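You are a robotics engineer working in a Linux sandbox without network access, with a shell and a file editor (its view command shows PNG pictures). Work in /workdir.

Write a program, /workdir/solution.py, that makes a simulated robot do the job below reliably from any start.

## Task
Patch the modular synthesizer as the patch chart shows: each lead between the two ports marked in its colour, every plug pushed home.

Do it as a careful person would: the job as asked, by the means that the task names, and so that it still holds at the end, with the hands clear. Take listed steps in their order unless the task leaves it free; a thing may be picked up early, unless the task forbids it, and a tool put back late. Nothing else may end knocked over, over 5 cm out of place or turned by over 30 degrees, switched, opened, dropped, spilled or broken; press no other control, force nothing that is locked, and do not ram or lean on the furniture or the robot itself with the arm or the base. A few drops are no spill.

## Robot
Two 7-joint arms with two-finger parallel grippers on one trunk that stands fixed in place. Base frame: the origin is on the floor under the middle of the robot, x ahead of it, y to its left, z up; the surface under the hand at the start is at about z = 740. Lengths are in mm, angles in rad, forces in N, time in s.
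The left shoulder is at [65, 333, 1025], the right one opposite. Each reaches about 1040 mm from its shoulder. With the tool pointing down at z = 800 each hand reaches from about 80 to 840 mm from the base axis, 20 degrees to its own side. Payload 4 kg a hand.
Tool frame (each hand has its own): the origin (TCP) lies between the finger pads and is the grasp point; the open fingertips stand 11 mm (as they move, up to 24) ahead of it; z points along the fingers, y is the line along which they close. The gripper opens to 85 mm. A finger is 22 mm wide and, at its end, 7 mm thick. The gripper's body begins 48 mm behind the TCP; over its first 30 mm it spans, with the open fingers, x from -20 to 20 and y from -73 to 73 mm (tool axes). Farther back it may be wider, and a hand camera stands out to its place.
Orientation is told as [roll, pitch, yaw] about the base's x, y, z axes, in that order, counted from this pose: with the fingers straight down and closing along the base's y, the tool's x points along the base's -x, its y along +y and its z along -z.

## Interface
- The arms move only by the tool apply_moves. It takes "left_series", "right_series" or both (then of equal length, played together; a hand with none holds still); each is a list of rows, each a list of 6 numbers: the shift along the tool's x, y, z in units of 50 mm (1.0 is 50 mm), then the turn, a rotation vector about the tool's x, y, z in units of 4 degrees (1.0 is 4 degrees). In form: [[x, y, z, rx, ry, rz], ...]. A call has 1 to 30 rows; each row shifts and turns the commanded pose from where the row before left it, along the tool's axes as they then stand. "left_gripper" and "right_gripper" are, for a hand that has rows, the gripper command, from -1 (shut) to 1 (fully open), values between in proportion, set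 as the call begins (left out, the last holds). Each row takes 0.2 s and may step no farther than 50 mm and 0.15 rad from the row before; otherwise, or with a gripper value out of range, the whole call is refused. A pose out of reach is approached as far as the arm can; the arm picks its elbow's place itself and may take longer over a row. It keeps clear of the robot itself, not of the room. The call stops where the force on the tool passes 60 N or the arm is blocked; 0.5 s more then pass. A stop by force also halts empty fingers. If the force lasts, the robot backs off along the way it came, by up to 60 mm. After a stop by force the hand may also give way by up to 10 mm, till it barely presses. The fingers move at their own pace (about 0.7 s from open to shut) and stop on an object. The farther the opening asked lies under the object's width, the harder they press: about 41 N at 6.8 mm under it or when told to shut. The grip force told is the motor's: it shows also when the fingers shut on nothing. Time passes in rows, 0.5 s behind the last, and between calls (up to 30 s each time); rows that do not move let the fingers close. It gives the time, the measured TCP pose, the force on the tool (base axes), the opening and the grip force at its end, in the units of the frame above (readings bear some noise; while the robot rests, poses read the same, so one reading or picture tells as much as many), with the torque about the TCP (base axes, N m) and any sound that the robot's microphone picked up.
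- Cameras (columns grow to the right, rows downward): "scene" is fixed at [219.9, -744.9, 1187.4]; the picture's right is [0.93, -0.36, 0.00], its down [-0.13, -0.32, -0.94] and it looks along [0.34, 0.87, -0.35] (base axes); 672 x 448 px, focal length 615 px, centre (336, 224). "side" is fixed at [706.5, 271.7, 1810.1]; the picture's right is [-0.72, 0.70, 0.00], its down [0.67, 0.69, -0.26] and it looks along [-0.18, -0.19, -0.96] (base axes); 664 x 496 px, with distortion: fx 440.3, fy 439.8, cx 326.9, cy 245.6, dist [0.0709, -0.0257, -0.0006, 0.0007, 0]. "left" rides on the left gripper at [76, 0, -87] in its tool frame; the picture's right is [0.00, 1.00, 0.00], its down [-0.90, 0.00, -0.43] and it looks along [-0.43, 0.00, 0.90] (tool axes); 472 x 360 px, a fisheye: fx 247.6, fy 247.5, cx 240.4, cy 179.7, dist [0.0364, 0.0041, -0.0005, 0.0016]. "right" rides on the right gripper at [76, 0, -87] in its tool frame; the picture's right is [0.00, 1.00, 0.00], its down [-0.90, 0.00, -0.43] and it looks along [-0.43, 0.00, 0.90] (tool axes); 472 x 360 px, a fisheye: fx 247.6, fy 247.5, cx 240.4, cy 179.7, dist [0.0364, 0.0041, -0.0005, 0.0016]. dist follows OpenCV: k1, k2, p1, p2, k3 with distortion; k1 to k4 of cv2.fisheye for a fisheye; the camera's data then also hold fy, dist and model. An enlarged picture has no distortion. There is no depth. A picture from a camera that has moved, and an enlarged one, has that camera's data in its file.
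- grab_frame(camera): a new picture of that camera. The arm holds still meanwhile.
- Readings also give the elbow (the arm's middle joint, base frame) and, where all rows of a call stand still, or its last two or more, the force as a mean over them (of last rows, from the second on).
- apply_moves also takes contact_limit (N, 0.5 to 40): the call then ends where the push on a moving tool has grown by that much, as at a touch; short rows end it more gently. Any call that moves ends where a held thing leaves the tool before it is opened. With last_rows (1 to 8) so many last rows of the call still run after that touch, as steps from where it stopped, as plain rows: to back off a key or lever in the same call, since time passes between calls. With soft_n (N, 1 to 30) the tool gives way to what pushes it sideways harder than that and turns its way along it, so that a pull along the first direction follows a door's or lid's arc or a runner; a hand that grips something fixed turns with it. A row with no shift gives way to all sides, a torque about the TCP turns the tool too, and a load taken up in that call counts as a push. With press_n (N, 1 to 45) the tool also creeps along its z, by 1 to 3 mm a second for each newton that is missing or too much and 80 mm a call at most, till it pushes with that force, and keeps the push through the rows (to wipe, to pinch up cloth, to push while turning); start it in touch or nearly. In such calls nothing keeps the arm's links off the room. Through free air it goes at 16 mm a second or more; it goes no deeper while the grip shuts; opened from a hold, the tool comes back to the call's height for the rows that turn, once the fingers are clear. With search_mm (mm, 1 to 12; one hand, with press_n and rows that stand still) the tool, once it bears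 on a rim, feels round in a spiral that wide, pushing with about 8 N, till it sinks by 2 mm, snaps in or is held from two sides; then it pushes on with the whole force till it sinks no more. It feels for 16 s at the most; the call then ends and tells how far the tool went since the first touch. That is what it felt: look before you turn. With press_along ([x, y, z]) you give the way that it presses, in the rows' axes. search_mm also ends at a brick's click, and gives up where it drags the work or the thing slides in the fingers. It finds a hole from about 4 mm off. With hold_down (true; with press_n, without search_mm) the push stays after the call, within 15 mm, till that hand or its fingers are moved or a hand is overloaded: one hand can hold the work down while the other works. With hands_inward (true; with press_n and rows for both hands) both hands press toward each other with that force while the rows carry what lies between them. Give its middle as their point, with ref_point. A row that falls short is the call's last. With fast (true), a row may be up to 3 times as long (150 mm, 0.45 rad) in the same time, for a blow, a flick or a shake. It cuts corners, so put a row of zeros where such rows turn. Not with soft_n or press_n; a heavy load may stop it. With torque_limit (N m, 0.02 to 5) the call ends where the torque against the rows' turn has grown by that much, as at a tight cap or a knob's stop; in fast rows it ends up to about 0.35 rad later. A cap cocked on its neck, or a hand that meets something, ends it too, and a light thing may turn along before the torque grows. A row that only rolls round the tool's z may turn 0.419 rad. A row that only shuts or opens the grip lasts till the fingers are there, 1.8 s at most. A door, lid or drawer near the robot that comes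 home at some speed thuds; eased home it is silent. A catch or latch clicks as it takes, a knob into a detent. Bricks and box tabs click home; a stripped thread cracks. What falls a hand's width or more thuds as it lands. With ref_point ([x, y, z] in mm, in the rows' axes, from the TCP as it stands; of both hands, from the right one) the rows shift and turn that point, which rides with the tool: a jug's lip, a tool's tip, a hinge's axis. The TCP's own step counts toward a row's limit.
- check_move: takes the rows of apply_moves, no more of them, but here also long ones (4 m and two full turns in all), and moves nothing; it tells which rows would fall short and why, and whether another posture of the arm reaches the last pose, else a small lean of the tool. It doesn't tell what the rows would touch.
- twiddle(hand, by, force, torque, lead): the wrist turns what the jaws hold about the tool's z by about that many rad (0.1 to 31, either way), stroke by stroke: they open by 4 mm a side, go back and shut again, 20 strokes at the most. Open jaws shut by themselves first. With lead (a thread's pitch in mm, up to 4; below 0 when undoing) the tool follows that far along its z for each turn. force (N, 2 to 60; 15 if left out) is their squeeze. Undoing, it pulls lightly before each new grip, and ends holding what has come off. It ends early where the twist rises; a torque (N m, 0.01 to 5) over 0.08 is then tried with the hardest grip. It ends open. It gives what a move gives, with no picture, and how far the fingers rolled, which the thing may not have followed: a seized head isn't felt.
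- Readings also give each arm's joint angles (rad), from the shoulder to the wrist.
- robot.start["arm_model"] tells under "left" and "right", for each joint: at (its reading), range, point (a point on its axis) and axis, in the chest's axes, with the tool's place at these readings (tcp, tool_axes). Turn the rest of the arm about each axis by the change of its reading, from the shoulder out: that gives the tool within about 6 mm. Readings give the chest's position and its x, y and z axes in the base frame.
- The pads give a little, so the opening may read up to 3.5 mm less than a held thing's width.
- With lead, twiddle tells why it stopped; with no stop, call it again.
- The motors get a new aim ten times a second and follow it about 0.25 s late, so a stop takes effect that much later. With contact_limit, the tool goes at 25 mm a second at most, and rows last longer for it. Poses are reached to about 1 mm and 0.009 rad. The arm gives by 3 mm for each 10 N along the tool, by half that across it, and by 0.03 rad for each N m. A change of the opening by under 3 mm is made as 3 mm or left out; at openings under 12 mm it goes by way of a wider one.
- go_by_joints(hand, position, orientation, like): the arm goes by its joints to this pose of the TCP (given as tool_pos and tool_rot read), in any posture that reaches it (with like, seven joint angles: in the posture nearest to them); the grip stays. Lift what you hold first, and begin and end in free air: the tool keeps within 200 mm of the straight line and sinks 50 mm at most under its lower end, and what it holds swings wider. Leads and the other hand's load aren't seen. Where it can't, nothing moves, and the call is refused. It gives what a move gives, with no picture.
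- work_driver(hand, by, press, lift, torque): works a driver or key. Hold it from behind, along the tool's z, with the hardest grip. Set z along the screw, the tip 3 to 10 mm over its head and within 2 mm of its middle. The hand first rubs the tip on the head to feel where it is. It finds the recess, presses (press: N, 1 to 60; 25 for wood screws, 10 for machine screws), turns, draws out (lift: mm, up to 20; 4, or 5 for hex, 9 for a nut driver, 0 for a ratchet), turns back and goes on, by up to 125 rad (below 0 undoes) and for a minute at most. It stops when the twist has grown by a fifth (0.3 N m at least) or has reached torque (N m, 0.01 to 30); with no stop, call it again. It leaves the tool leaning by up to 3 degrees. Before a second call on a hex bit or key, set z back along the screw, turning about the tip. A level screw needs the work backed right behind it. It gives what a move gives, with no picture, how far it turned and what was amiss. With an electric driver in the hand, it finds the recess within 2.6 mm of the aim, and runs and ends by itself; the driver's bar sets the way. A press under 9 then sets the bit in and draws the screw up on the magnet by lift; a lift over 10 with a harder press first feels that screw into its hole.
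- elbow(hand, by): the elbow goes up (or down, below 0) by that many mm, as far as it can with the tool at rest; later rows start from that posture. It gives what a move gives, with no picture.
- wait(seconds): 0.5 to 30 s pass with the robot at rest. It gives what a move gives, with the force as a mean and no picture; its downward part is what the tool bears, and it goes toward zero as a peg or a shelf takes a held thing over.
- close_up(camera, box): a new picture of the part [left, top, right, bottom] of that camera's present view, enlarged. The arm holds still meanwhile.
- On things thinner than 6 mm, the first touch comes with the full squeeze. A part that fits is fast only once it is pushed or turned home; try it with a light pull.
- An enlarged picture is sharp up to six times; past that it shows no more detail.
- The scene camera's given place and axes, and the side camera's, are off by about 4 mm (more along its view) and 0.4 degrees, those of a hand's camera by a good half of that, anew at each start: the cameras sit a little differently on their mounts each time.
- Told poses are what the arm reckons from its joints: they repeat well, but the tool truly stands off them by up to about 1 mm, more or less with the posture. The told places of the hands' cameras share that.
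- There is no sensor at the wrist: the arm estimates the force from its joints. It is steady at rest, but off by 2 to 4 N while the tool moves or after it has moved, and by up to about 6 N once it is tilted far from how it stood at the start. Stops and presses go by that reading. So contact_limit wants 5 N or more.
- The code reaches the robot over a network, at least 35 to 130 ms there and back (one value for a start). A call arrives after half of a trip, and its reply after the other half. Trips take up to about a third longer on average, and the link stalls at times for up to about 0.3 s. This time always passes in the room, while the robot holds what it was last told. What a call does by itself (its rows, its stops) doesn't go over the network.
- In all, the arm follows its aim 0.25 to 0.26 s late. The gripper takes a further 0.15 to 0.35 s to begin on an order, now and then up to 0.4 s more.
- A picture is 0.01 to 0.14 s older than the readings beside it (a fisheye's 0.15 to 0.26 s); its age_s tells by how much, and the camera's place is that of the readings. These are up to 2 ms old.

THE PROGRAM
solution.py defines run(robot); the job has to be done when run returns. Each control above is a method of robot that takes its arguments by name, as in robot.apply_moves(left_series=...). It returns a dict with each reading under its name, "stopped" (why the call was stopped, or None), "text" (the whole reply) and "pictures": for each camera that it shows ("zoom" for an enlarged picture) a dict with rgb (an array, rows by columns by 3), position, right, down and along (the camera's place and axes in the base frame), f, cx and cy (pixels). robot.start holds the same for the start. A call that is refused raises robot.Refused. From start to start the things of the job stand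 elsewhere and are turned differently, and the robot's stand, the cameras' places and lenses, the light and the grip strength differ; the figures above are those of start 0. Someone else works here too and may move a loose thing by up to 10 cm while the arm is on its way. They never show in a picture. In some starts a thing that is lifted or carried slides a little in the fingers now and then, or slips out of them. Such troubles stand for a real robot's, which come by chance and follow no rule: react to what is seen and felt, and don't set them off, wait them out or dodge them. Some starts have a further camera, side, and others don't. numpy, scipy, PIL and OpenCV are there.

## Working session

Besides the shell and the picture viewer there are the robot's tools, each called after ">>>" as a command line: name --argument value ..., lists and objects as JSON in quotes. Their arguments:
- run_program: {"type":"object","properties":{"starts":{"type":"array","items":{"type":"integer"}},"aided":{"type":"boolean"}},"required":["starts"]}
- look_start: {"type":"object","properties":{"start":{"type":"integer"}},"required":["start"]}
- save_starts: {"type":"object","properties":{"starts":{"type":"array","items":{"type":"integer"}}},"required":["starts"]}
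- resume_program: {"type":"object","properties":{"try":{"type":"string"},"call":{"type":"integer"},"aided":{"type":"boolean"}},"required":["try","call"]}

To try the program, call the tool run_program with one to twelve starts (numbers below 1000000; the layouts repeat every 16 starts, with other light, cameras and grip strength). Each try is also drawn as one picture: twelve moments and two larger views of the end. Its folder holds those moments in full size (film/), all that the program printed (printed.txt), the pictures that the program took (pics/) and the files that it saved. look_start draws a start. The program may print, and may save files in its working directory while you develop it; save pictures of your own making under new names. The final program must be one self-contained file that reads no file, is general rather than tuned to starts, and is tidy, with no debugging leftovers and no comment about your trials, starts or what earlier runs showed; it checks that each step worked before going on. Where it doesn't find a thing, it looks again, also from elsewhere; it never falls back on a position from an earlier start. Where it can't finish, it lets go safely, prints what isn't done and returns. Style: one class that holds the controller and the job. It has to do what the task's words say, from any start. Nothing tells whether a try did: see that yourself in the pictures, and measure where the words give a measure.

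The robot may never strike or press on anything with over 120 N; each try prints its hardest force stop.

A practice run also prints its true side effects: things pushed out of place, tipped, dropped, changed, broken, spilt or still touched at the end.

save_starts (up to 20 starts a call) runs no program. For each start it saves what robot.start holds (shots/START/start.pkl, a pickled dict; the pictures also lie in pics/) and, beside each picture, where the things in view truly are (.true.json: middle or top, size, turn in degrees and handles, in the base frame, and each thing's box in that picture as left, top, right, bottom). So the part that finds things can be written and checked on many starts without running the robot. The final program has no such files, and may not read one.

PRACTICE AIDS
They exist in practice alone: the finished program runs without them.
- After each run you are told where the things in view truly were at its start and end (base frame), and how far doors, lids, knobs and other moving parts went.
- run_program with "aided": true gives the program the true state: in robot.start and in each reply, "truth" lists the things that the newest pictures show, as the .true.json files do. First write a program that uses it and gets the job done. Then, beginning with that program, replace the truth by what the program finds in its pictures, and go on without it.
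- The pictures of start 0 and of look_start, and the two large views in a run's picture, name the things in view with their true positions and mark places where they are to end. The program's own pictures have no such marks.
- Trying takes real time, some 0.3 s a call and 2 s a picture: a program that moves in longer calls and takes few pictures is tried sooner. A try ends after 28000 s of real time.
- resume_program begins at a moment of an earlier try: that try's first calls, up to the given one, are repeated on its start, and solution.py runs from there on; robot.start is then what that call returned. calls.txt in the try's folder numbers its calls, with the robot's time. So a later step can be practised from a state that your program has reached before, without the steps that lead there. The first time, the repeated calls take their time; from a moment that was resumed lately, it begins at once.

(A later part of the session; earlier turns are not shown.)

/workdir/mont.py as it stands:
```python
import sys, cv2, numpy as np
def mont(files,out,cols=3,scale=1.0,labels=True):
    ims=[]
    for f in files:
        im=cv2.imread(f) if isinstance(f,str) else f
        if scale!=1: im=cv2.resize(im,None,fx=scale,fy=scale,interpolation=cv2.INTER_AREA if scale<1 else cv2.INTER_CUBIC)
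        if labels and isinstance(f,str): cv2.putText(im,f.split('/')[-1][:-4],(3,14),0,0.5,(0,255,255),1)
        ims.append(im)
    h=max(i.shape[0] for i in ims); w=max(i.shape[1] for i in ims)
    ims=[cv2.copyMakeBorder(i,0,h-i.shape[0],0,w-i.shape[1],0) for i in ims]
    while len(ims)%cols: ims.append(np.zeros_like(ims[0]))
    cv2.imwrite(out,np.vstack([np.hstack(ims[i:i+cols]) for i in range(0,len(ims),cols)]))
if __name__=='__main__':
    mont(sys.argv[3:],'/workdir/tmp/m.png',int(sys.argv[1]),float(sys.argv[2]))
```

```bash
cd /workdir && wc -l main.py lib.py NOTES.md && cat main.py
```

```text
  561 main.py
  136 lib.py
   13 NOTES.md
  710 total
"""Patch a modular synthesizer as its chart shows.

A plug that lies on the table can only be taken from above, across its barrel, and cannot be pushed
home in that grip. So one hand lifts a lead by one plug, the other hand takes the plug that dangles,
tip down, and the first hand lets go and takes its own plug anew in the same way. Then each hand
finds its jack with its own camera and presses its plug home. Lengths are in mm, angles in degrees.
"""
import itertools
import math

import cv2
import numpy as np
from scipy.ndimage import map_coordinates
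from scipy.optimize import least_squares
from scipy.spatial.transform import Rotation

UP = np.array([0.0, 0.0, 1.0])
SIDE = {"left": 1, "right": -1}
OTHER = {"left": "right", "right": "left"}
TOOL_AT_ZERO = np.diag([-1.0, 1.0, -1.0])

# Hue and its tolerance for each colour of lead; black is told by its darkness.
HUES = {"red": (-2, 12), "orange": (22, 11), "yellow": (47, 13), "green": (133, 35),
        "blue": (224, 22), "purple": (276, 26)}

# The panel, in its own axes: to the right, away from the robot, up. A jack is (column, row from the far side).
JACKS = {(c, r): np.array([(c - 2.5) * 48, (1 - r) * 33, 0.0]) for c in range(6) for r in range(3)}
KNOBS = np.array([[(c - 2.5) * 48, 73.0, 18.0] for c in range(6)])
FIELD = (-144.0, 144.0, -53.5, 87.5)
CASE = (-161.0, 161.0, -59.5, 93.5)
PANEL_HEIGHT = 49.3
MAP_SCALE = 0.6

# A plug's place is the middle of its barrel, its axis points to the tip.
BARREL_RADIUS, BARREL_HALF, PIN = 4.5, 12.0, 14.0
SLOPE = 36.0
PLUG_IN_TOOL = np.array([-6.2, 0.0, 20.4])
AXIS_IN_TOOL = np.array([-math.cos(math.radians(SLOPE)), 0.0, math.sin(math.radians(SLOPE))])

# The gripper as boxes in the tool frame (low corner, high corner), and the arm's reach to its wrist.
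GRIPPER = np.array([[[-11, -22, -14], [11, 22, 24]], [[-20, -42, -48], [20, 42, -14]],
                    [[-22, -66, -80], [22, 66, -48]], [[-54, -50, -170], [98, 50, -80]]], float)
WRIST_BACK, WRIST_NEAR, WRIST_FAR = 310.0, 262.0, 712.0

# Where a plug dangles while it changes hands: over the free table before the synthesizer.
HANDOVER = np.array([400.0, 0.0, 865.0])


def unit(v):
    v = np.asarray(v, float)
    return v / np.linalg.norm(v, axis=-1, keepdims=True)


def heading(azimuth):
    return np.array([math.cos(math.radians(azimuth)), math.sin(math.radians(azimuth)), 0.0])


def turn(axis, angle):
    return Rotation.from_rotvec(unit(axis) * math.radians(angle)).as_matrix()


def pointing(azimuth, slope):
    """Tool axes for fingers that point this way and this far below level, with the camera on top."""
    s, c = math.sin(math.radians(slope)), math.cos(math.radians(slope))
    z, x = c * heading(azimuth) - s * UP, s * heading(azimuth) + c * UP
    return np.column_stack([x, np.cross(z, x), z])


def project(picture, points):
    """The pixels (column, row) at which a picture shows points of the base frame."""
    d = np.asarray(points, float) - picture["position"]
    x, y, z = d @ picture["right"], d @ picture["down"], d @ picture["along"]
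    if picture.get("model") == "fisheye":
        r = np.hypot(x, y) + 1e-9
        t = np.arctan2(r, z)
        gain = t * np.polyval([*picture["dist"][::-1], 1.0], t * t) / r
    else:
        gain = 1.0 / np.maximum(z, 1.0)
    return np.stack([picture["f"] * x * gain + picture["cx"],
                     picture.get("fy", picture["f"]) * y * gain + picture["cy"]], -1)


def sample(image, pixels):
    return map_coordinates(image, [pixels[..., 1], pixels[..., 0]], order=1, cval=0.0)


def plane_grid(origin, axes, extent, scale):
    """Points of a plane, laid out as a picture of it from above."""
    u, v = np.meshgrid(np.arange(extent[0], extent[1] + 1e-6, scale), np.arange(extent[3], extent[2] - 1e-6, -scale))
    return origin + u[..., None] * axes[:, 0] + v[..., None] * axes[:, 1]


def rectify(picture, grid):
    pixels = project(picture, grid).astype(np.float32)
    return cv2.remap(picture["rgb"], pixels[..., 0], pixels[..., 1], cv2.INTER_LINEAR).astype(np.float32)


def balanced_hsv(rgb):
    """Hue, saturation and value, with the picture's colour cast taken out."""
    rgb = cv2.GaussianBlur(rgb.astype(np.float32), (0, 0), 0.7) + 1
    grey = rgb.mean(2, keepdims=True)
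    cast = np.median((rgb / grey)[grey[..., 0] >= np.percentile(grey, 40)], axis=0)
    return cv2.split(cv2.cvtColor((rgb / cast).astype(np.float32), cv2.COLOR_RGB2HSV))


def surround(image, size):
    """The brightness that would be there without the dark marks narrower than size pixels."""
    return cv2.morphologyEx(image, cv2.MORPH_CLOSE, np.ones((int(size) | 1,) * 2, np.uint8)) + 1


def peak(scores):
    """The highest score and its place (column, row), to a fraction of a pixel."""
    _, best, _, (x, y) = cv2.minMaxLoc(scores)
    place = np.array([x, y], float)
    for k, (line, i) in enumerate(((scores[y], x), (scores[:, x], y))):
        if 0 < i < len(line) - 1:
            place[k] += 0.5 * (line[i + 1] - line[i - 1]) / (2 * line[i] - line[i - 1] - line[i + 1] + 1e-12)
    return best, place


class Patcher:
    """The robot's controller and the job. A step that goes wrong raises RuntimeError and is tried anew."""

    def __init__(self, robot):
        self.robot = robot
        self.state = robot.start
        self.arms = robot.start["arm_model"]
        self.chest = np.array(robot.start["chest position"], float)
        self.lens = {hand: (robot.start["pictures"][hand], self.pose(hand)) for hand in SIDE}
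        self.camera_shift = {hand: np.zeros(3) for hand in SIDE}
        self.hold = {hand: None for hand in SIDE}
        self.way_out = {hand: [] for hand in SIDE}
        self.panel = None
        self.panel_map = None
        self.sighted = {}
        self.seated = {}
        self.random = np.random.default_rng(0)

    # ------------------------------------------------------------------ arms

    def pose(self, hand):
        axes = Rotation.from_euler("xyz", self.state[hand + "_tool_rot"]).as_matrix() @ TOOL_AT_ZERO
        return np.array(self.state[hand + "_tool_pos"], float), axes

    def call(self, control, **arguments):
        """Use a control, keep its readings, and notice a plug that has left the fingers."""
        try:
            self.state = getattr(self.robot, control)(**arguments)
        except self.robot.Refused as refusal:
            raise RuntimeError(f"{control} was refused: {refusal}") from None
        for hand in SIDE:
            left_tool = "left the" in (self.state["stopped"] or "") and hand in self.state["stopped"]
            if self.hold[hand] and (self.state[hand + "_width"] < 2 or left_tool):
                self.hold[hand] = None
                raise RuntimeError(f"the plug slipped out of the {hand} hand")

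    def shoulder(self, hand):
        return self.chest + self.arms[hand]["point"][1]

    def wrist_offset(self, hand, place, axes):
        return place - WRIST_BACK * axes[:, 2] - self.shoulder(hand)

    def clear_of_shoulder(self, hand, place, axes):
        """The place, raised if the arm cannot fold far enough for it."""
        offset = self.wrist_offset(hand, place, axes)
        if np.linalg.norm(offset) >= WRIST_NEAR:
            return place
        return place + UP * (math.sqrt(WRIST_NEAR ** 2 - offset[:2] @ offset[:2]) - offset[2])

    def within_reach(self, hand, place, axes):
        """The tool axes, leant toward the shoulder as far as needed to reach the place."""
        hinge = np.cross(place - self.shoulder(hand), UP)
        for lean in range(0, 46, 2):
            leant = turn(hinge, lean) @ axes
            if np.linalg.norm(self.wrist_offset(hand, place, leant)) <= WRIST_FAR:
                break
        return leant

    def forward(self, hand, angles):
        """The tool's place and axes and each joint's point and axis at these joint angles."""
        arm = self.arms[hand]
        axes, shift, points, directions = np.eye(3), self.chest, [], []
        for point, axis, change in zip(np.array(arm["point"]), unit(arm["axis"]), angles - np.array(arm["at"])):
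            points.append(axes @ point + shift)
            directions.append(axes @ axis)
            axes = axes @ cv2.Rodrigues(axis * change)[0]
            shift = points[-1] - axes @ point
        return axes @ arm["tcp"] + shift, axes @ np.array(arm["tool_axes"]).T, np.array(points), np.array(directions)

    def posture(self, hand, place, axes, swivel):
        """Joint angles for a pose, with the elbow swung inward by swivel and the wrist bent upward."""
        angles = np.array([0.3, 0.6, 0.3, 1.8, 1.5, -0.8, 0.0])
        for _ in range(100):
            tool, tool_axes, points, directions = self.forward(hand, angles)
            line = unit(points[5] - points[1]) * SIDE[hand]
            up, elbow = unit(UP - line * line[2]), points[3] - points[1]
            error = np.r_[(place - tool) / 300, Rotation.from_matrix(axes @ tool_axes.T).as_rotvec(),
                          math.radians(swivel) - math.atan2(elbow @ np.cross(line, up), elbow @ up)]
            if abs(error).max() < 1e-3:
                break
            jacobian = np.vstack([np.cross(directions, tool - points).T / 300, directions.T,
                                  np.r_[directions[:3] @ line, np.zeros(4)]])
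            step = jacobian.T @ np.linalg.solve(jacobian @ jacobian.T + 1e-3 * np.eye(7), error)
            angles += step * min(1.0, 0.4 / abs(step).max())
        twins = [angles]
        for first in (0, 4):
            for twin in list(twins):
                twins.append(twin.copy())
                twins[-1][first:first + 3] = twin[first] + math.pi, -twin[first + 1], twin[first + 2] + math.pi
        twins = [(twin + math.pi) % (2 * math.pi) - math.pi for twin in twins]
        return min(twins, key=lambda q: abs(q[0]) + abs(q[2]) + 6 * max(0.0, q[5] - 0.25) + abs(q[4] - 1.0))

    def swing(self, hand, place, axes, swivel):
        """Go to a pose by the joints, which also sets the arm's posture."""
        place = self.clear_of_shoulder(hand, np.asarray(place, float), axes)
        self.call("go_by_joints", hand=hand, position=place.tolist(),
                  orientation=Rotation.from_matrix(axes @ TOOL_AT_ZERO).as_euler("xyz").tolist(),
                  like=self.posture(hand, place, axes, swivel).tolist())
        if self.state["stopped"]:
            raise RuntimeError(f"the {hand} arm was stopped: {self.state['stopped']}")

    def rows(self, targets, step):
        """Rows that ease each hand along a straight way to its target, round the shoulder if need be."""
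        starts = {hand: self.pose(hand) for hand in targets}

        def poses(hand, fractions):
            (start, start_axes), (place, axes) = starts[hand], targets[hand]
            rotation = Rotation.from_matrix(start_axes.T @ axes).as_rotvec()
            result = [(start, start_axes)]
            for t in fractions[1:]:
                now = start_axes @ cv2.Rodrigues(rotation * t)[0]
                result.append((self.clear_of_shoulder(hand, start + t * (place - start), now), now))
            return result

        def steps(hand, fractions):
            way = poses(hand, fractions)
            return np.array([np.r_[a.T @ (q - p), np.degrees(Rotation.from_matrix(a.T @ b).as_rotvec())]
                             for (p, a), (q, b) in zip(way, way[1:])])

        count = 1
        while True:
            even = np.linspace(0, 1, count + 1)
            series = {hand: steps(hand, 0.5 * even + 0.25 * (1 - np.cos(math.pi * even))) for hand in targets}
            longest = max(max(np.linalg.norm(s[:, :3], axis=1).max() / step, np.linalg.norm(s[:, 3:], axis=1).max() / 8)
                          for s in series.values())
            if longest <= 1 or count > 80:
                return {hand: (s / [50, 50, 50, 4, 4, 4]).tolist() for hand, s in series.items()}
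            count = max(count + 1, int(count * min(longest, 3)))

    def move_together(self, targets, step=45.0, opening=None):
        """Move one or both hands; where an arm falls short, it goes the rest of the way by its joints."""
        targets = {hand: (np.asarray(place, float), axes) for hand, (place, axes) in targets.items()}
        series = self.rows(targets, step)
        for first in range(0, len(next(iter(series.values()))), 29):
            arguments = {hand + "_series": rows[first:first + 29] + [[0.0] * 6] for hand, rows in series.items()}
            if opening is not None:
                arguments.update({hand + "_gripper": opening / 42.5 - 1 for hand in targets})
            self.call("apply_moves", **arguments)
            if self.state["stopped"]:
                raise RuntimeError(f"a move was stopped: {self.state['stopped']}")
        for hand, (place, axes) in targets.items():
            now, now_axes = self.pose(hand)
            if (np.linalg.norm(now - self.clear_of_shoulder(hand, place, axes)) > 12
                    or Rotation.from_matrix(now_axes.T @ axes).magnitude() > 0.1):
                self.swing(hand, place, axes, 25 if axes[2, 2] < -0.9 else 10)

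    def move(self, hand, place, axes=None, step=45.0, opening=None):
        self.move_together({hand: (place, self.pose(hand)[1] if axes is None else axes)}, step, opening)

    def grip(self, hand, opening):
        """Open or shut the fingers; gives the width that they stop at."""
        self.hold[hand] = None
        self.call("apply_moves", **{hand + "_series": [[0.0] * 6], hand + "_gripper": opening / 42.5 - 1})
        if abs(self.state[hand + "_width"] - opening) > 3 and self.state[hand + "_grasp_force"] < 10:
            self.call("wait", seconds=0.8)
        return self.state[hand + "_width"]

    def back_out(self, hand):
        """Leave the synthesizer or the table by the way that the hand came."""
        while self.way_out[hand]:
            self.move(hand, *self.way_out[hand].pop(), step=25)

    def park(self, hand):
        """Take an empty hand up and to its own side."""
        self.back_out(hand)
        side = SIDE[hand]
        place = np.array([450.0, self.panel[0][1] + 225 if side > 0 else -230.0, 1070.0])
        if np.linalg.norm(self.pose(hand)[0] - place) > 10:
            self.move(hand, place, pointing(-80 * side, 72), opening=40)

    # --------------------------------------------------------------- cameras

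    def look(self, hand, points=None, margin=10):
        """A picture from a hand's camera, enlarged on these points if any are given."""
        place, axes = self.pose(hand)
        if points is None:
            picture = self.robot.grab_frame(camera=hand)["pictures"][hand]
        else:
            lens, (lens_place, lens_axes) = self.lens[hand]
            pixels = project(lens, lens_place + (np.asarray(points) - place) @ axes @ lens_axes.T)
            size = np.array(lens["rgb"].shape[1::-1])
            low = np.clip(pixels.min(0) - margin, size * [0.15, 0.0], size * 0.85 - 70)
< truncated lines 308-310 >
...  return {**picture, "position": picture["position"] + axes @ self.camera_shift[hand]}

    def calibrate(self, hand):
        """Find how the camera sits on its mount, from the outline of the open fingertips."""
        place, axes = self.pose(hand)
        half = self.state[hand + "_width"] / 2
        outline, outward = [], []
        for s in (-1, 1):
            for a, b, normal in (([8.1, s * (half + 1.5), 11.6], [8.1, s * (half + 5.5), 11.6], UP),
                                 ([6.1, s * half, 11.6], [-9.3, s * half, 11.6], [0, -s, 0]),
                                 ([-11.3, s * half, 8.6], [-11.3, s * half, -12], [0, -s, 0])):
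                outline.append(place + np.linspace(a, b, 8) @ axes.T)
                outward.append(axes @ normal)
        outline = np.array(outline)
        picture = self.look(hand, outline.reshape(-1, 3), margin=16)
        grey = cv2.GaussianBlur(picture["rgb"].astype(np.float32).mean(2), (0, 0), 0.8)
        pixels = project(picture, outline)
        normals = unit(pixels[:, -1] - pixels[:, 0])[:, ::-1] * [-1, 1]
        normals *= np.sign(((project(picture, outline[:, 0] + outward) - pixels[:, 0]) * normals).sum(1))[:, None]
        shift = np.zeros(3)
        for reach in (26, 8):
            across = np.arange(-reach, reach, 0.25)
            probes = project(picture, outline - shift)[:, :, None] + across[:, None] * normals[:, None, None]
            steepest = np.gradient(sample(grey, probes), axis=2).argmax(2)
            edges = np.take_along_axis(probes, steepest[..., None, None], 2)[:, :, 0]
            fit = least_squares(lambda x: ((project(picture, outline - x) - edges) * normals[:, None]).sum(2).ravel(),
                                shift, loss="cauchy", f_scale=reach / 8)
            shift = fit.x
        if np.mean(abs(fit.fun) < 2) < 0.75 or np.linalg.norm(shift) > 12:
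            return False
        self.camera_shift[hand] += axes.T @ shift
        return True

    # ------------------------------------------------------- panel and chart

    def on_panel(self, points, panel=None):
        origin, axes = panel or self.panel
        return origin + np.asarray(points, float) @ axes.T

    def in_panel(self, points):
        return (np.asarray(points, float) - self.panel[0]) @ self.panel[1]

    def panel_yaw(self):
        return math.degrees(math.atan2(self.panel[1][1, 1], self.panel[1][0, 1]))

    def table_height(self):
        return self.panel[0][2] - PANEL_HEIGHT

    @staticmethod
    def corners(extent):
        return np.array([[u, v, 0.0] for u in extent[:2] for v in extent[2:]])

    @staticmethod
    def panel_sketch(scale):
        """How the panel roughly looks: a light field with dark jacks, labels and knobs in a dark case."""
        u, v, _ = np.moveaxis(plane_grid(np.zeros(3), np.eye(3), CASE, scale), -1, 0)
        sketch = ((u > FIELD[0]) & (u < FIELD[1]) & (v > FIELD[2]) & (v < FIELD[3])).astype(np.float32)
        across = u % 48 - 24
        sketch[np.hypot(across, v - KNOBS[0, 1]) < 9] = 0
        sketch[(abs(across) < 13) & (abs(v - 51) < 4)] = 0.6
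        for row in (-33, 0, 33):
            sketch[np.hypot(across, v - row) < 5] = 0.5
            sketch[(abs(across) < 11) & (abs(v - row + 11.5) < 3)] = 0.65
        return sketch

    def spot_panel(self, picture, height):
        """Where in a picture the panel roughly lies, or None."""
        sketch, extent, scale = self.panel_sketch(2.0), (-420, 420, -300, 300), 2.0
        best, panel = 0.5, None
        for yaw in np.arange(-45, 46, 2.5):
            axes = np.column_stack([heading(yaw - 90), heading(yaw), UP])
            grid = plane_grid(np.array([630.0, picture["position"][1], height]), axes, extent, scale)
            view = np.log(rectify(picture, grid).mean(2) + 30)
            score, (x, y) = peak(cv2.matchTemplate(view, sketch, cv2.TM_CCOEFF_NORMED))
            if score > best:
                best, panel = score, (grid[round(y), round(x)] - axes @ [CASE[0], CASE[3], 0], axes)
        return panel

    def fit_panel(self, picture, panel, marks, seen_at):
        """The panel's pose that shows its marks where they were seen, and how far off each one stays."""
        pixels = project(picture, self.on_panel(seen_at, panel))
        pixel_size = np.linalg.norm(panel[0] - picture["position"]) / picture["f"]

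        def moved(x):
            return panel[0] + x[:3], cv2.Rodrigues(x[3:] / 100)[0] @ panel[1]

        def misfit(x):
            errors = (project(picture, self.on_panel(marks, moved(x))) - pixels) * pixel_size
            return np.r_[errors.ravel(), moved(x)[1][:2, 2] * 20]

        fit = least_squares(misfit, np.zeros(6), loss="soft_l1", f_scale=0.3)
        return moved(fit.x), np.hypot(*fit.fun[:-2].reshape(-1, 2).T)

    def fit_jacks(self, picture, panel):
        """The panel's pose from the rings of its empty jacks, or None."""
        scale, marks = 0.4, np.array(list(JACKS.values()))
        radius = np.hypot(*np.mgrid[-20:21, -20:21]) * scale
        for reach in (15, 6, 5):
            view = np.log(rectify(picture, plane_grid(*panel, CASE, scale)).mean(2) + 12)
            rings = 0
            for ring in (2, 3, 4.2, 5.4):
                band = np.exp(-(radius - ring) ** 2 / 0.72)
                kernel = band * (radius - np.average(radius, weights=band))
                rings = rings + cv2.filter2D(view, -1, kernel / abs(kernel).sum()) ** 2
            seen_at = []
            for u, v, _ in marks:
                corner = np.round(np.array([u - CASE[0], CASE[3] - v]) / scale).astype(int) - reach
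                x, y = corner + peak(rings[corner[1]:, corner[0]:][:2 * reach + 1, :2 * reach + 1])[1]
                seen_at.append([CASE[0] + x * scale, CASE[3] - y * scale, 0])
            panel, errors = self.fit_panel(picture, panel, marks, seen_at)
        return panel if np.sum(errors < 0.6) >= 15 else None

    @staticmethod
    def ink(picture, panel, margin):
        """The panel's print as seen from above, free of shadows and of coloured cables."""
        extent = np.array(CASE) + MAP_SCALE * margin * np.array([-1, 1, -1, 1])
        _, saturation, value = balanced_hsv(rectify(picture, plane_grid(*panel, extent, MAP_SCALE)))
        darkness = np.clip(1 - value / surround(value, 5 / MAP_SCALE), 0, 0.5) * (saturation < 0.42) * (value > 8)
        return cv2.GaussianBlur(darkness, (0, 0), 1.0)

    def match_panel(self, picture, panel, reach):
        """The panel's pose from its labels, as far as they show between the cables, or None."""
        labels = [jack + [0, -10, 0] for jack in JACKS.values()] + [[u, 51, 0] for u in KNOBS[:, 0]]
        wide, high = 34, 14
        for margin in (int(reach / MAP_SCALE), 7):
            view = self.ink(picture, panel, margin)
            marks, scores = [], []
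            for u, v, _ in labels:
                x, y = round((u - CASE[0]) / MAP_SCALE), round((CASE[3] - v) / MAP_SCALE)
                window = view[y - high:y + high + 1 + 2 * margin, x - wide:x + wide + 1 + 2 * margin]
                patch = self.panel_map[y - high:y + high + 1, x - wide:x + wide + 1]
                scores.append(cv2.matchTemplate(window + 0.01 * self.random.random(window.shape, np.float32),
                                                patch, cv2.TM_CCOEFF_NORMED))
                marks.append([u, v, 0.0])
            votes = sum(cv2.dilate(np.maximum(s, 0) ** 3, np.ones((5, 5))) for s in scores)
            low = np.maximum(np.round(peak(votes)[1]).astype(int) - 7, 0)
            peaks = [peak(s[low[1]:low[1] + 15, low[0]:low[0] + 15]) for s in scores]
            good = np.array([score > 0.6 for score, _ in peaks])
            if good.sum() < 5:
                return None
            shifts = np.array([[*((low + place - margin) * MAP_SCALE * [1, -1]), 0] for _, place in peaks])
            panel, errors = self.fit_panel(picture, panel, np.array(marks)[good], (marks + shifts)[good])
        return panel if np.sum(errors < 0.6) >= max(5, 0.6 * len(errors)) else None

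    def chart_diagrams(self, picture):
        """Every framed drawing of the panel in a picture: its corners and a straightened view."""
        value = picture["rgb"].astype(np.float32).max(2)
        dark = value < 0.6 * surround(cv2.GaussianBlur(value, (0, 0), 1), 21)
        outlines, family = cv2.findContours(dark.astype(np.uint8), cv2.RETR_CCOMP, cv2.CHAIN_APPROX_SIMPLE)
        holes = {}
        for outline, links in zip(outlines, family[0] if outlines else []):
            if links[3] >= 0 and cv2.contourArea(outline) > 300:
                holes.setdefault(links[3], []).append(outline)
        sketch = self.panel_sketch(0.5)
        field = (self.corners(FIELD)[[1, 3, 2, 0], :2] - [CASE[0], CASE[3]]) * [2, -2]
        for parts in holes.values():
            hull = cv2.convexHull(np.vstack(parts))
            quad = cv2.approxPolyDP(hull, 0.03 * cv2.arcLength(hull, True), True)[:, 0].astype(np.float32)
            if len(quad) == 4 and cv2.contourArea(quad) > 4000:
                quad = quad[np.argsort(np.arctan2(*(quad - quad.mean(0)).T[::-1]))]
                mapping = cv2.getPerspectiveTransform(quad, field.astype(np.float32))
                view = cv2.warpPerspective(picture["rgb"], mapping, sketch.shape[::-1])
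                inner = np.s_[14:-14, 36:-36]
                if np.corrcoef(view.max(2)[inner].ravel(), sketch[inner].ravel())[0, 1] > 0.3:
                    yield quad, view

    @staticmethod
    def chart_marks(view):
        """The pair of jacks that a straightened diagram marks in each colour, or None if it is unclear."""
        hue, saturation, value = balanced_hsv(view)
        grid = plane_grid(np.zeros(3), np.eye(3), CASE, 0.5)
        marks = {}
        for jack, place in JACKS.items():
            radius = np.linalg.norm(grid - place, axis=2)
            dot, paper = (radius > 2.5) & (radius < 4.2), (radius > 8) & (radius < 16)
            if np.median(saturation[dot]) > 0.35:
                tint = np.degrees(np.angle(np.exp(1j * np.radians(hue[dot])).mean()))
                colour = min(HUES, key=lambda name: abs((tint - HUES[name][0] + 180) % 360 - 180))
                marks.setdefault(colour, []).append(jack)
            elif np.median(value[dot]) < 0.45 * np.median(value[paper]):
                marks.setdefault("black", []).append(jack)
        return marks if marks and all(len(pair) == 2 for pair in marks.values()) else None

    # ----------------------------------------------------------------- plugs

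    @staticmethod
    def colour_map(picture, colour, near):
        """How much each pixel looks like a lead of this colour that is about at the point near."""
        if "hsv" not in picture:
            picture["hsv"] = balanced_hsv(picture["rgb"])
        hue, saturation, value = picture["hsv"]
        pixels_per_mm = picture["f"] / np.linalg.norm(near - picture["position"])
        if colour == "black":
            value = value / surround(value, 24 * pixels_per_mm)
            likeness = np.clip((0.82 - value) / 0.3, 0, 1) * np.clip((0.2 - saturation * value) / 0.08, 0, 1)
        else:
            off = ((hue - HUES[colour][0] + 180) % 360 - 180) / HUES[colour][1]
            likeness = np.clip((saturation - 0.14) / 0.26, 0, 1) * np.exp(-off ** 4)
        return cv2.GaussianBlur(likeness.astype(np.float32), (0, 0), 0.6 * pixels_per_mm)

    @staticmethod
    def plug_scores(views, places, axes):
        """How well plugs at these poses fit the views (picture, colour map): 1 at best."""
        probes = [(t, s * o, 0, w) for s in (-1, 1) for t in (-10, -6, -2, 2, 6, 10) for o, w in ((3.5, 1), (5.6, -1))]
        probes += [(t, s * o, rim, w) for s in (-1, 1) for t, o, rim, w in (
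            (11, 2.8, 3.3, 1.5), (13.3, 3.0, 3.3, -1.5), (-16, 2.2, 0, 0.7), (-17, 4.8, 0, -0.7),
            (-22, 0.8, 0, 0.7), (-22, 3.8, 0, -0.7), (-29, 0, 0, 0.7), (33, 0, 0, -0.7))]
        along, across, rim, weight = np.array(probes).T
        total = 0
        for picture, likeness in views:
            sight = unit(places - picture["position"])
            sideways = unit(np.cross(axes, sight))
            edge = np.cross(sideways, axes) * -np.sign((sight * axes).sum(1))[:, None]
            points = (places[:, None] + along[:, None] * axes[:, None] + across[:, None] * sideways[:, None]
                      + rim[:, None] * edge[:, None])
            total = total + sample(likeness, project(picture, points)) @ weight
        return total / len(views) / weight[weight > 0].sum()

    def refine_plug(self, views, place, axis, free):
        """The best-fitting plug pose near this one; free masks the base axes along which it may change."""
        for spread in (2.0, 1.3, 0.9, 0.6, 0.4, 0.25, 0.15, 0.1):
            places = place + spread * self.random.normal(size=(250, 3)) * free
            axes = unit(axis + spread * 0.06 * self.random.normal(size=(250, 3)) * free)
            best = np.argsort(-self.plug_scores(views, places, axes))[:8]
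            place, axis = places[best].mean(0), unit(axes[best].mean(0))
        return self.plug_scores(views, place[None], axis[None])[0], place, axis

    def best_plugs(self, views, places, axes, free, count):
        """Up to count distinct plugs, from every pairing of these places and axes, the best first."""
        places = places[np.all([sample(m, project(p, places)) > 0.55 for p, m in views], axis=0)]
        places = places[self.random.permutation(len(places))[:6000]]
        if not len(places):
            return []
        scores = np.array([self.plug_scores(views, places, np.tile(axis, (len(places), 1))) for axis in axes])
        found = []
        for _ in range(count + 3):
            k, i = np.unravel_index(scores.argmax(), scores.shape)
            if scores[k, i] < 0.25:
                break
            found.append(self.refine_plug(views, places[i], axes[k], free))
            scores[:, np.linalg.norm(places - places[i], axis=1) < 12] = 0
        plugs = []
        for plug in sorted(found, key=lambda f: -f[0]):
            if all(np.linalg.norm(plug[1] - other[1]) > 14 for other in plugs):
                plugs.append(plug)
        return plugs[:count]

    def lying_plugs(self, picture, colour, middle, reach):
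        """The plugs of this colour that lie on the table within reach of the point middle."""
        middle = np.r_[middle[:2], self.table_height() + BARREL_RADIUS]
        places = plane_grid(middle, np.eye(3), (-reach, reach, -reach, reach), 2.0).reshape(-1, 3)
        eye = picture["position"]
        u, v, _ = self.in_panel(places + (eye - places) * PANEL_HEIGHT / (eye[2] - middle[2])).T
        places = places[(abs(u) > CASE[1] + 4) | (v < CASE[2] - 4) | (v > CASE[3] + 4)]
        views = [(picture, self.colour_map(picture, colour, middle))]
        plugs = self.best_plugs(views, places, [heading(a) for a in range(0, 360, 10)], np.array([1, 1, 0]), 2)
        return [plug for plug in plugs if plug[0] > max(0.36, 0.7 * plugs[0][0])]
```

```bash
cd /workdir && ls . tmp runs data/0 && cat tmp/off.py tmp/v5.py
```

```text
.:
data
exp.py
lib.py
main.py
mont.py
pics
runs
shots
solution.py
start0
tmp

data/0:
C0.pkl
C0.png
C1.pkl
C1.png
L0.pkl
L0.png
La.pkl
La.png
Lb.pkl
Lb.png
Lf.pkl
Lf.png
R0.pkl
R0.png
Ra.pkl
Ra.png
Rb.pkl
Rb.png
Rf.pkl
Rf.png
S0.pkl
S0.png
S1.pkl
S1.png
calls.txt
film
film.png
pics
printed.txt
solution.py

runs:
002_start15
003_start0
004_start0
005_start0
006_start0
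007_start0
008_start0
009_start0
010_start0
011_start0
012_start0
013_start0
014_start0
015_start16
015_start17
015_start18
015_start19
015_start20
015_start21
015_start22
015_start23
016_start32
016_start33
016_start34
016_start35
017_start36
017_start37
017_start38
017_start39
017_start40
017_start41
017_start42
017_start43
017_start44
017_start45
017_start46
017_start47

tmp:
k1.py
m.png
m2.png
m_left0.png
m_left1.png
m_right0.png
m_right1.png
m_scene0.png
m_scene1.png
m_scene2.png
m_scene3.png
m_side0.png
m_side1.png
m_side2.png
m_side3.png
off.py
synth.pkl
t1.py
t2.py
t3.py
t4.py
t5.py
v1.py
v2.py
v3.py
v4.py
v5.py
import sys,pickle,time,math; sys.path.insert(0,'/workdir')
import numpy as np, cv2
np.set_printoptions(suppress=True,linewidth=200)
from main import *
from mont import mont
class Fake:
    def __init__(s): s.start=pickle.load(open('/workdir/shots/0/start.pkl','rb')); s.Refused=ValueError
def L(i,n): return pickle.load(open(f'/workdir/data/{i}/{n}.pkl','rb'))
from off import *
for i in range(16):
    P=Patcher(Fake()); t=time.time()
    p=P.spot_panel(L(i,'S0')['pic'],789); f=P.fit_jacks(L(i,'S1')['pic'],p)
    s=f'{i} {p[0].round()} {None if f is None else (f[0].round(1),np.degrees(f[1][:2,2]).round(1))}'
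    if f is None: f=p
    P.panel=f; P.panel_map=P.ink(L(i,'S1')['pic'],f,0)
    for n in('C0','Lf','Rf'):
        m=P.match_panel(L(i,n)['pic'],f,12); s+=f' {n} {None if m is None else (m[0]-f[0]).round(1)}'
    ch=[P.chart_marks(v) for n in('C0','C1') for q,v in P.chart_diagrams(L(i,n)['pic'])]
    if i==0: ref=ch[0]; print(ref)
    print(s,[None if c is None else c==ref for c in ch],round(time.time()-t,1))
    P.panel=(np.r_[f[0][:2],789.3],f[1])
    for n,mid in(('L0',[600,330]),('R0',[600,-100])):
        o=L(i,n); s='     '+n; t=time.time()
        for c in list(HUES)+['black']:
            pl=P.lying_plugs(o['pic'],c,np.array(mid),260); T=np.array([x['centre'] for x in o['truth'] if x['name']==c+' plug']).reshape(-1,3)
            if pl: s+=f' {c}:'+','.join(f'{a:.2f}'+(f'/{np.linalg.norm(T-b,axis=1).min():.0f}' if len(T) else f'@{b[0]:.0f} {b[1]:.0f}') for a,b,_ in pl)
        print(s,round(time.time()-t,1))
```

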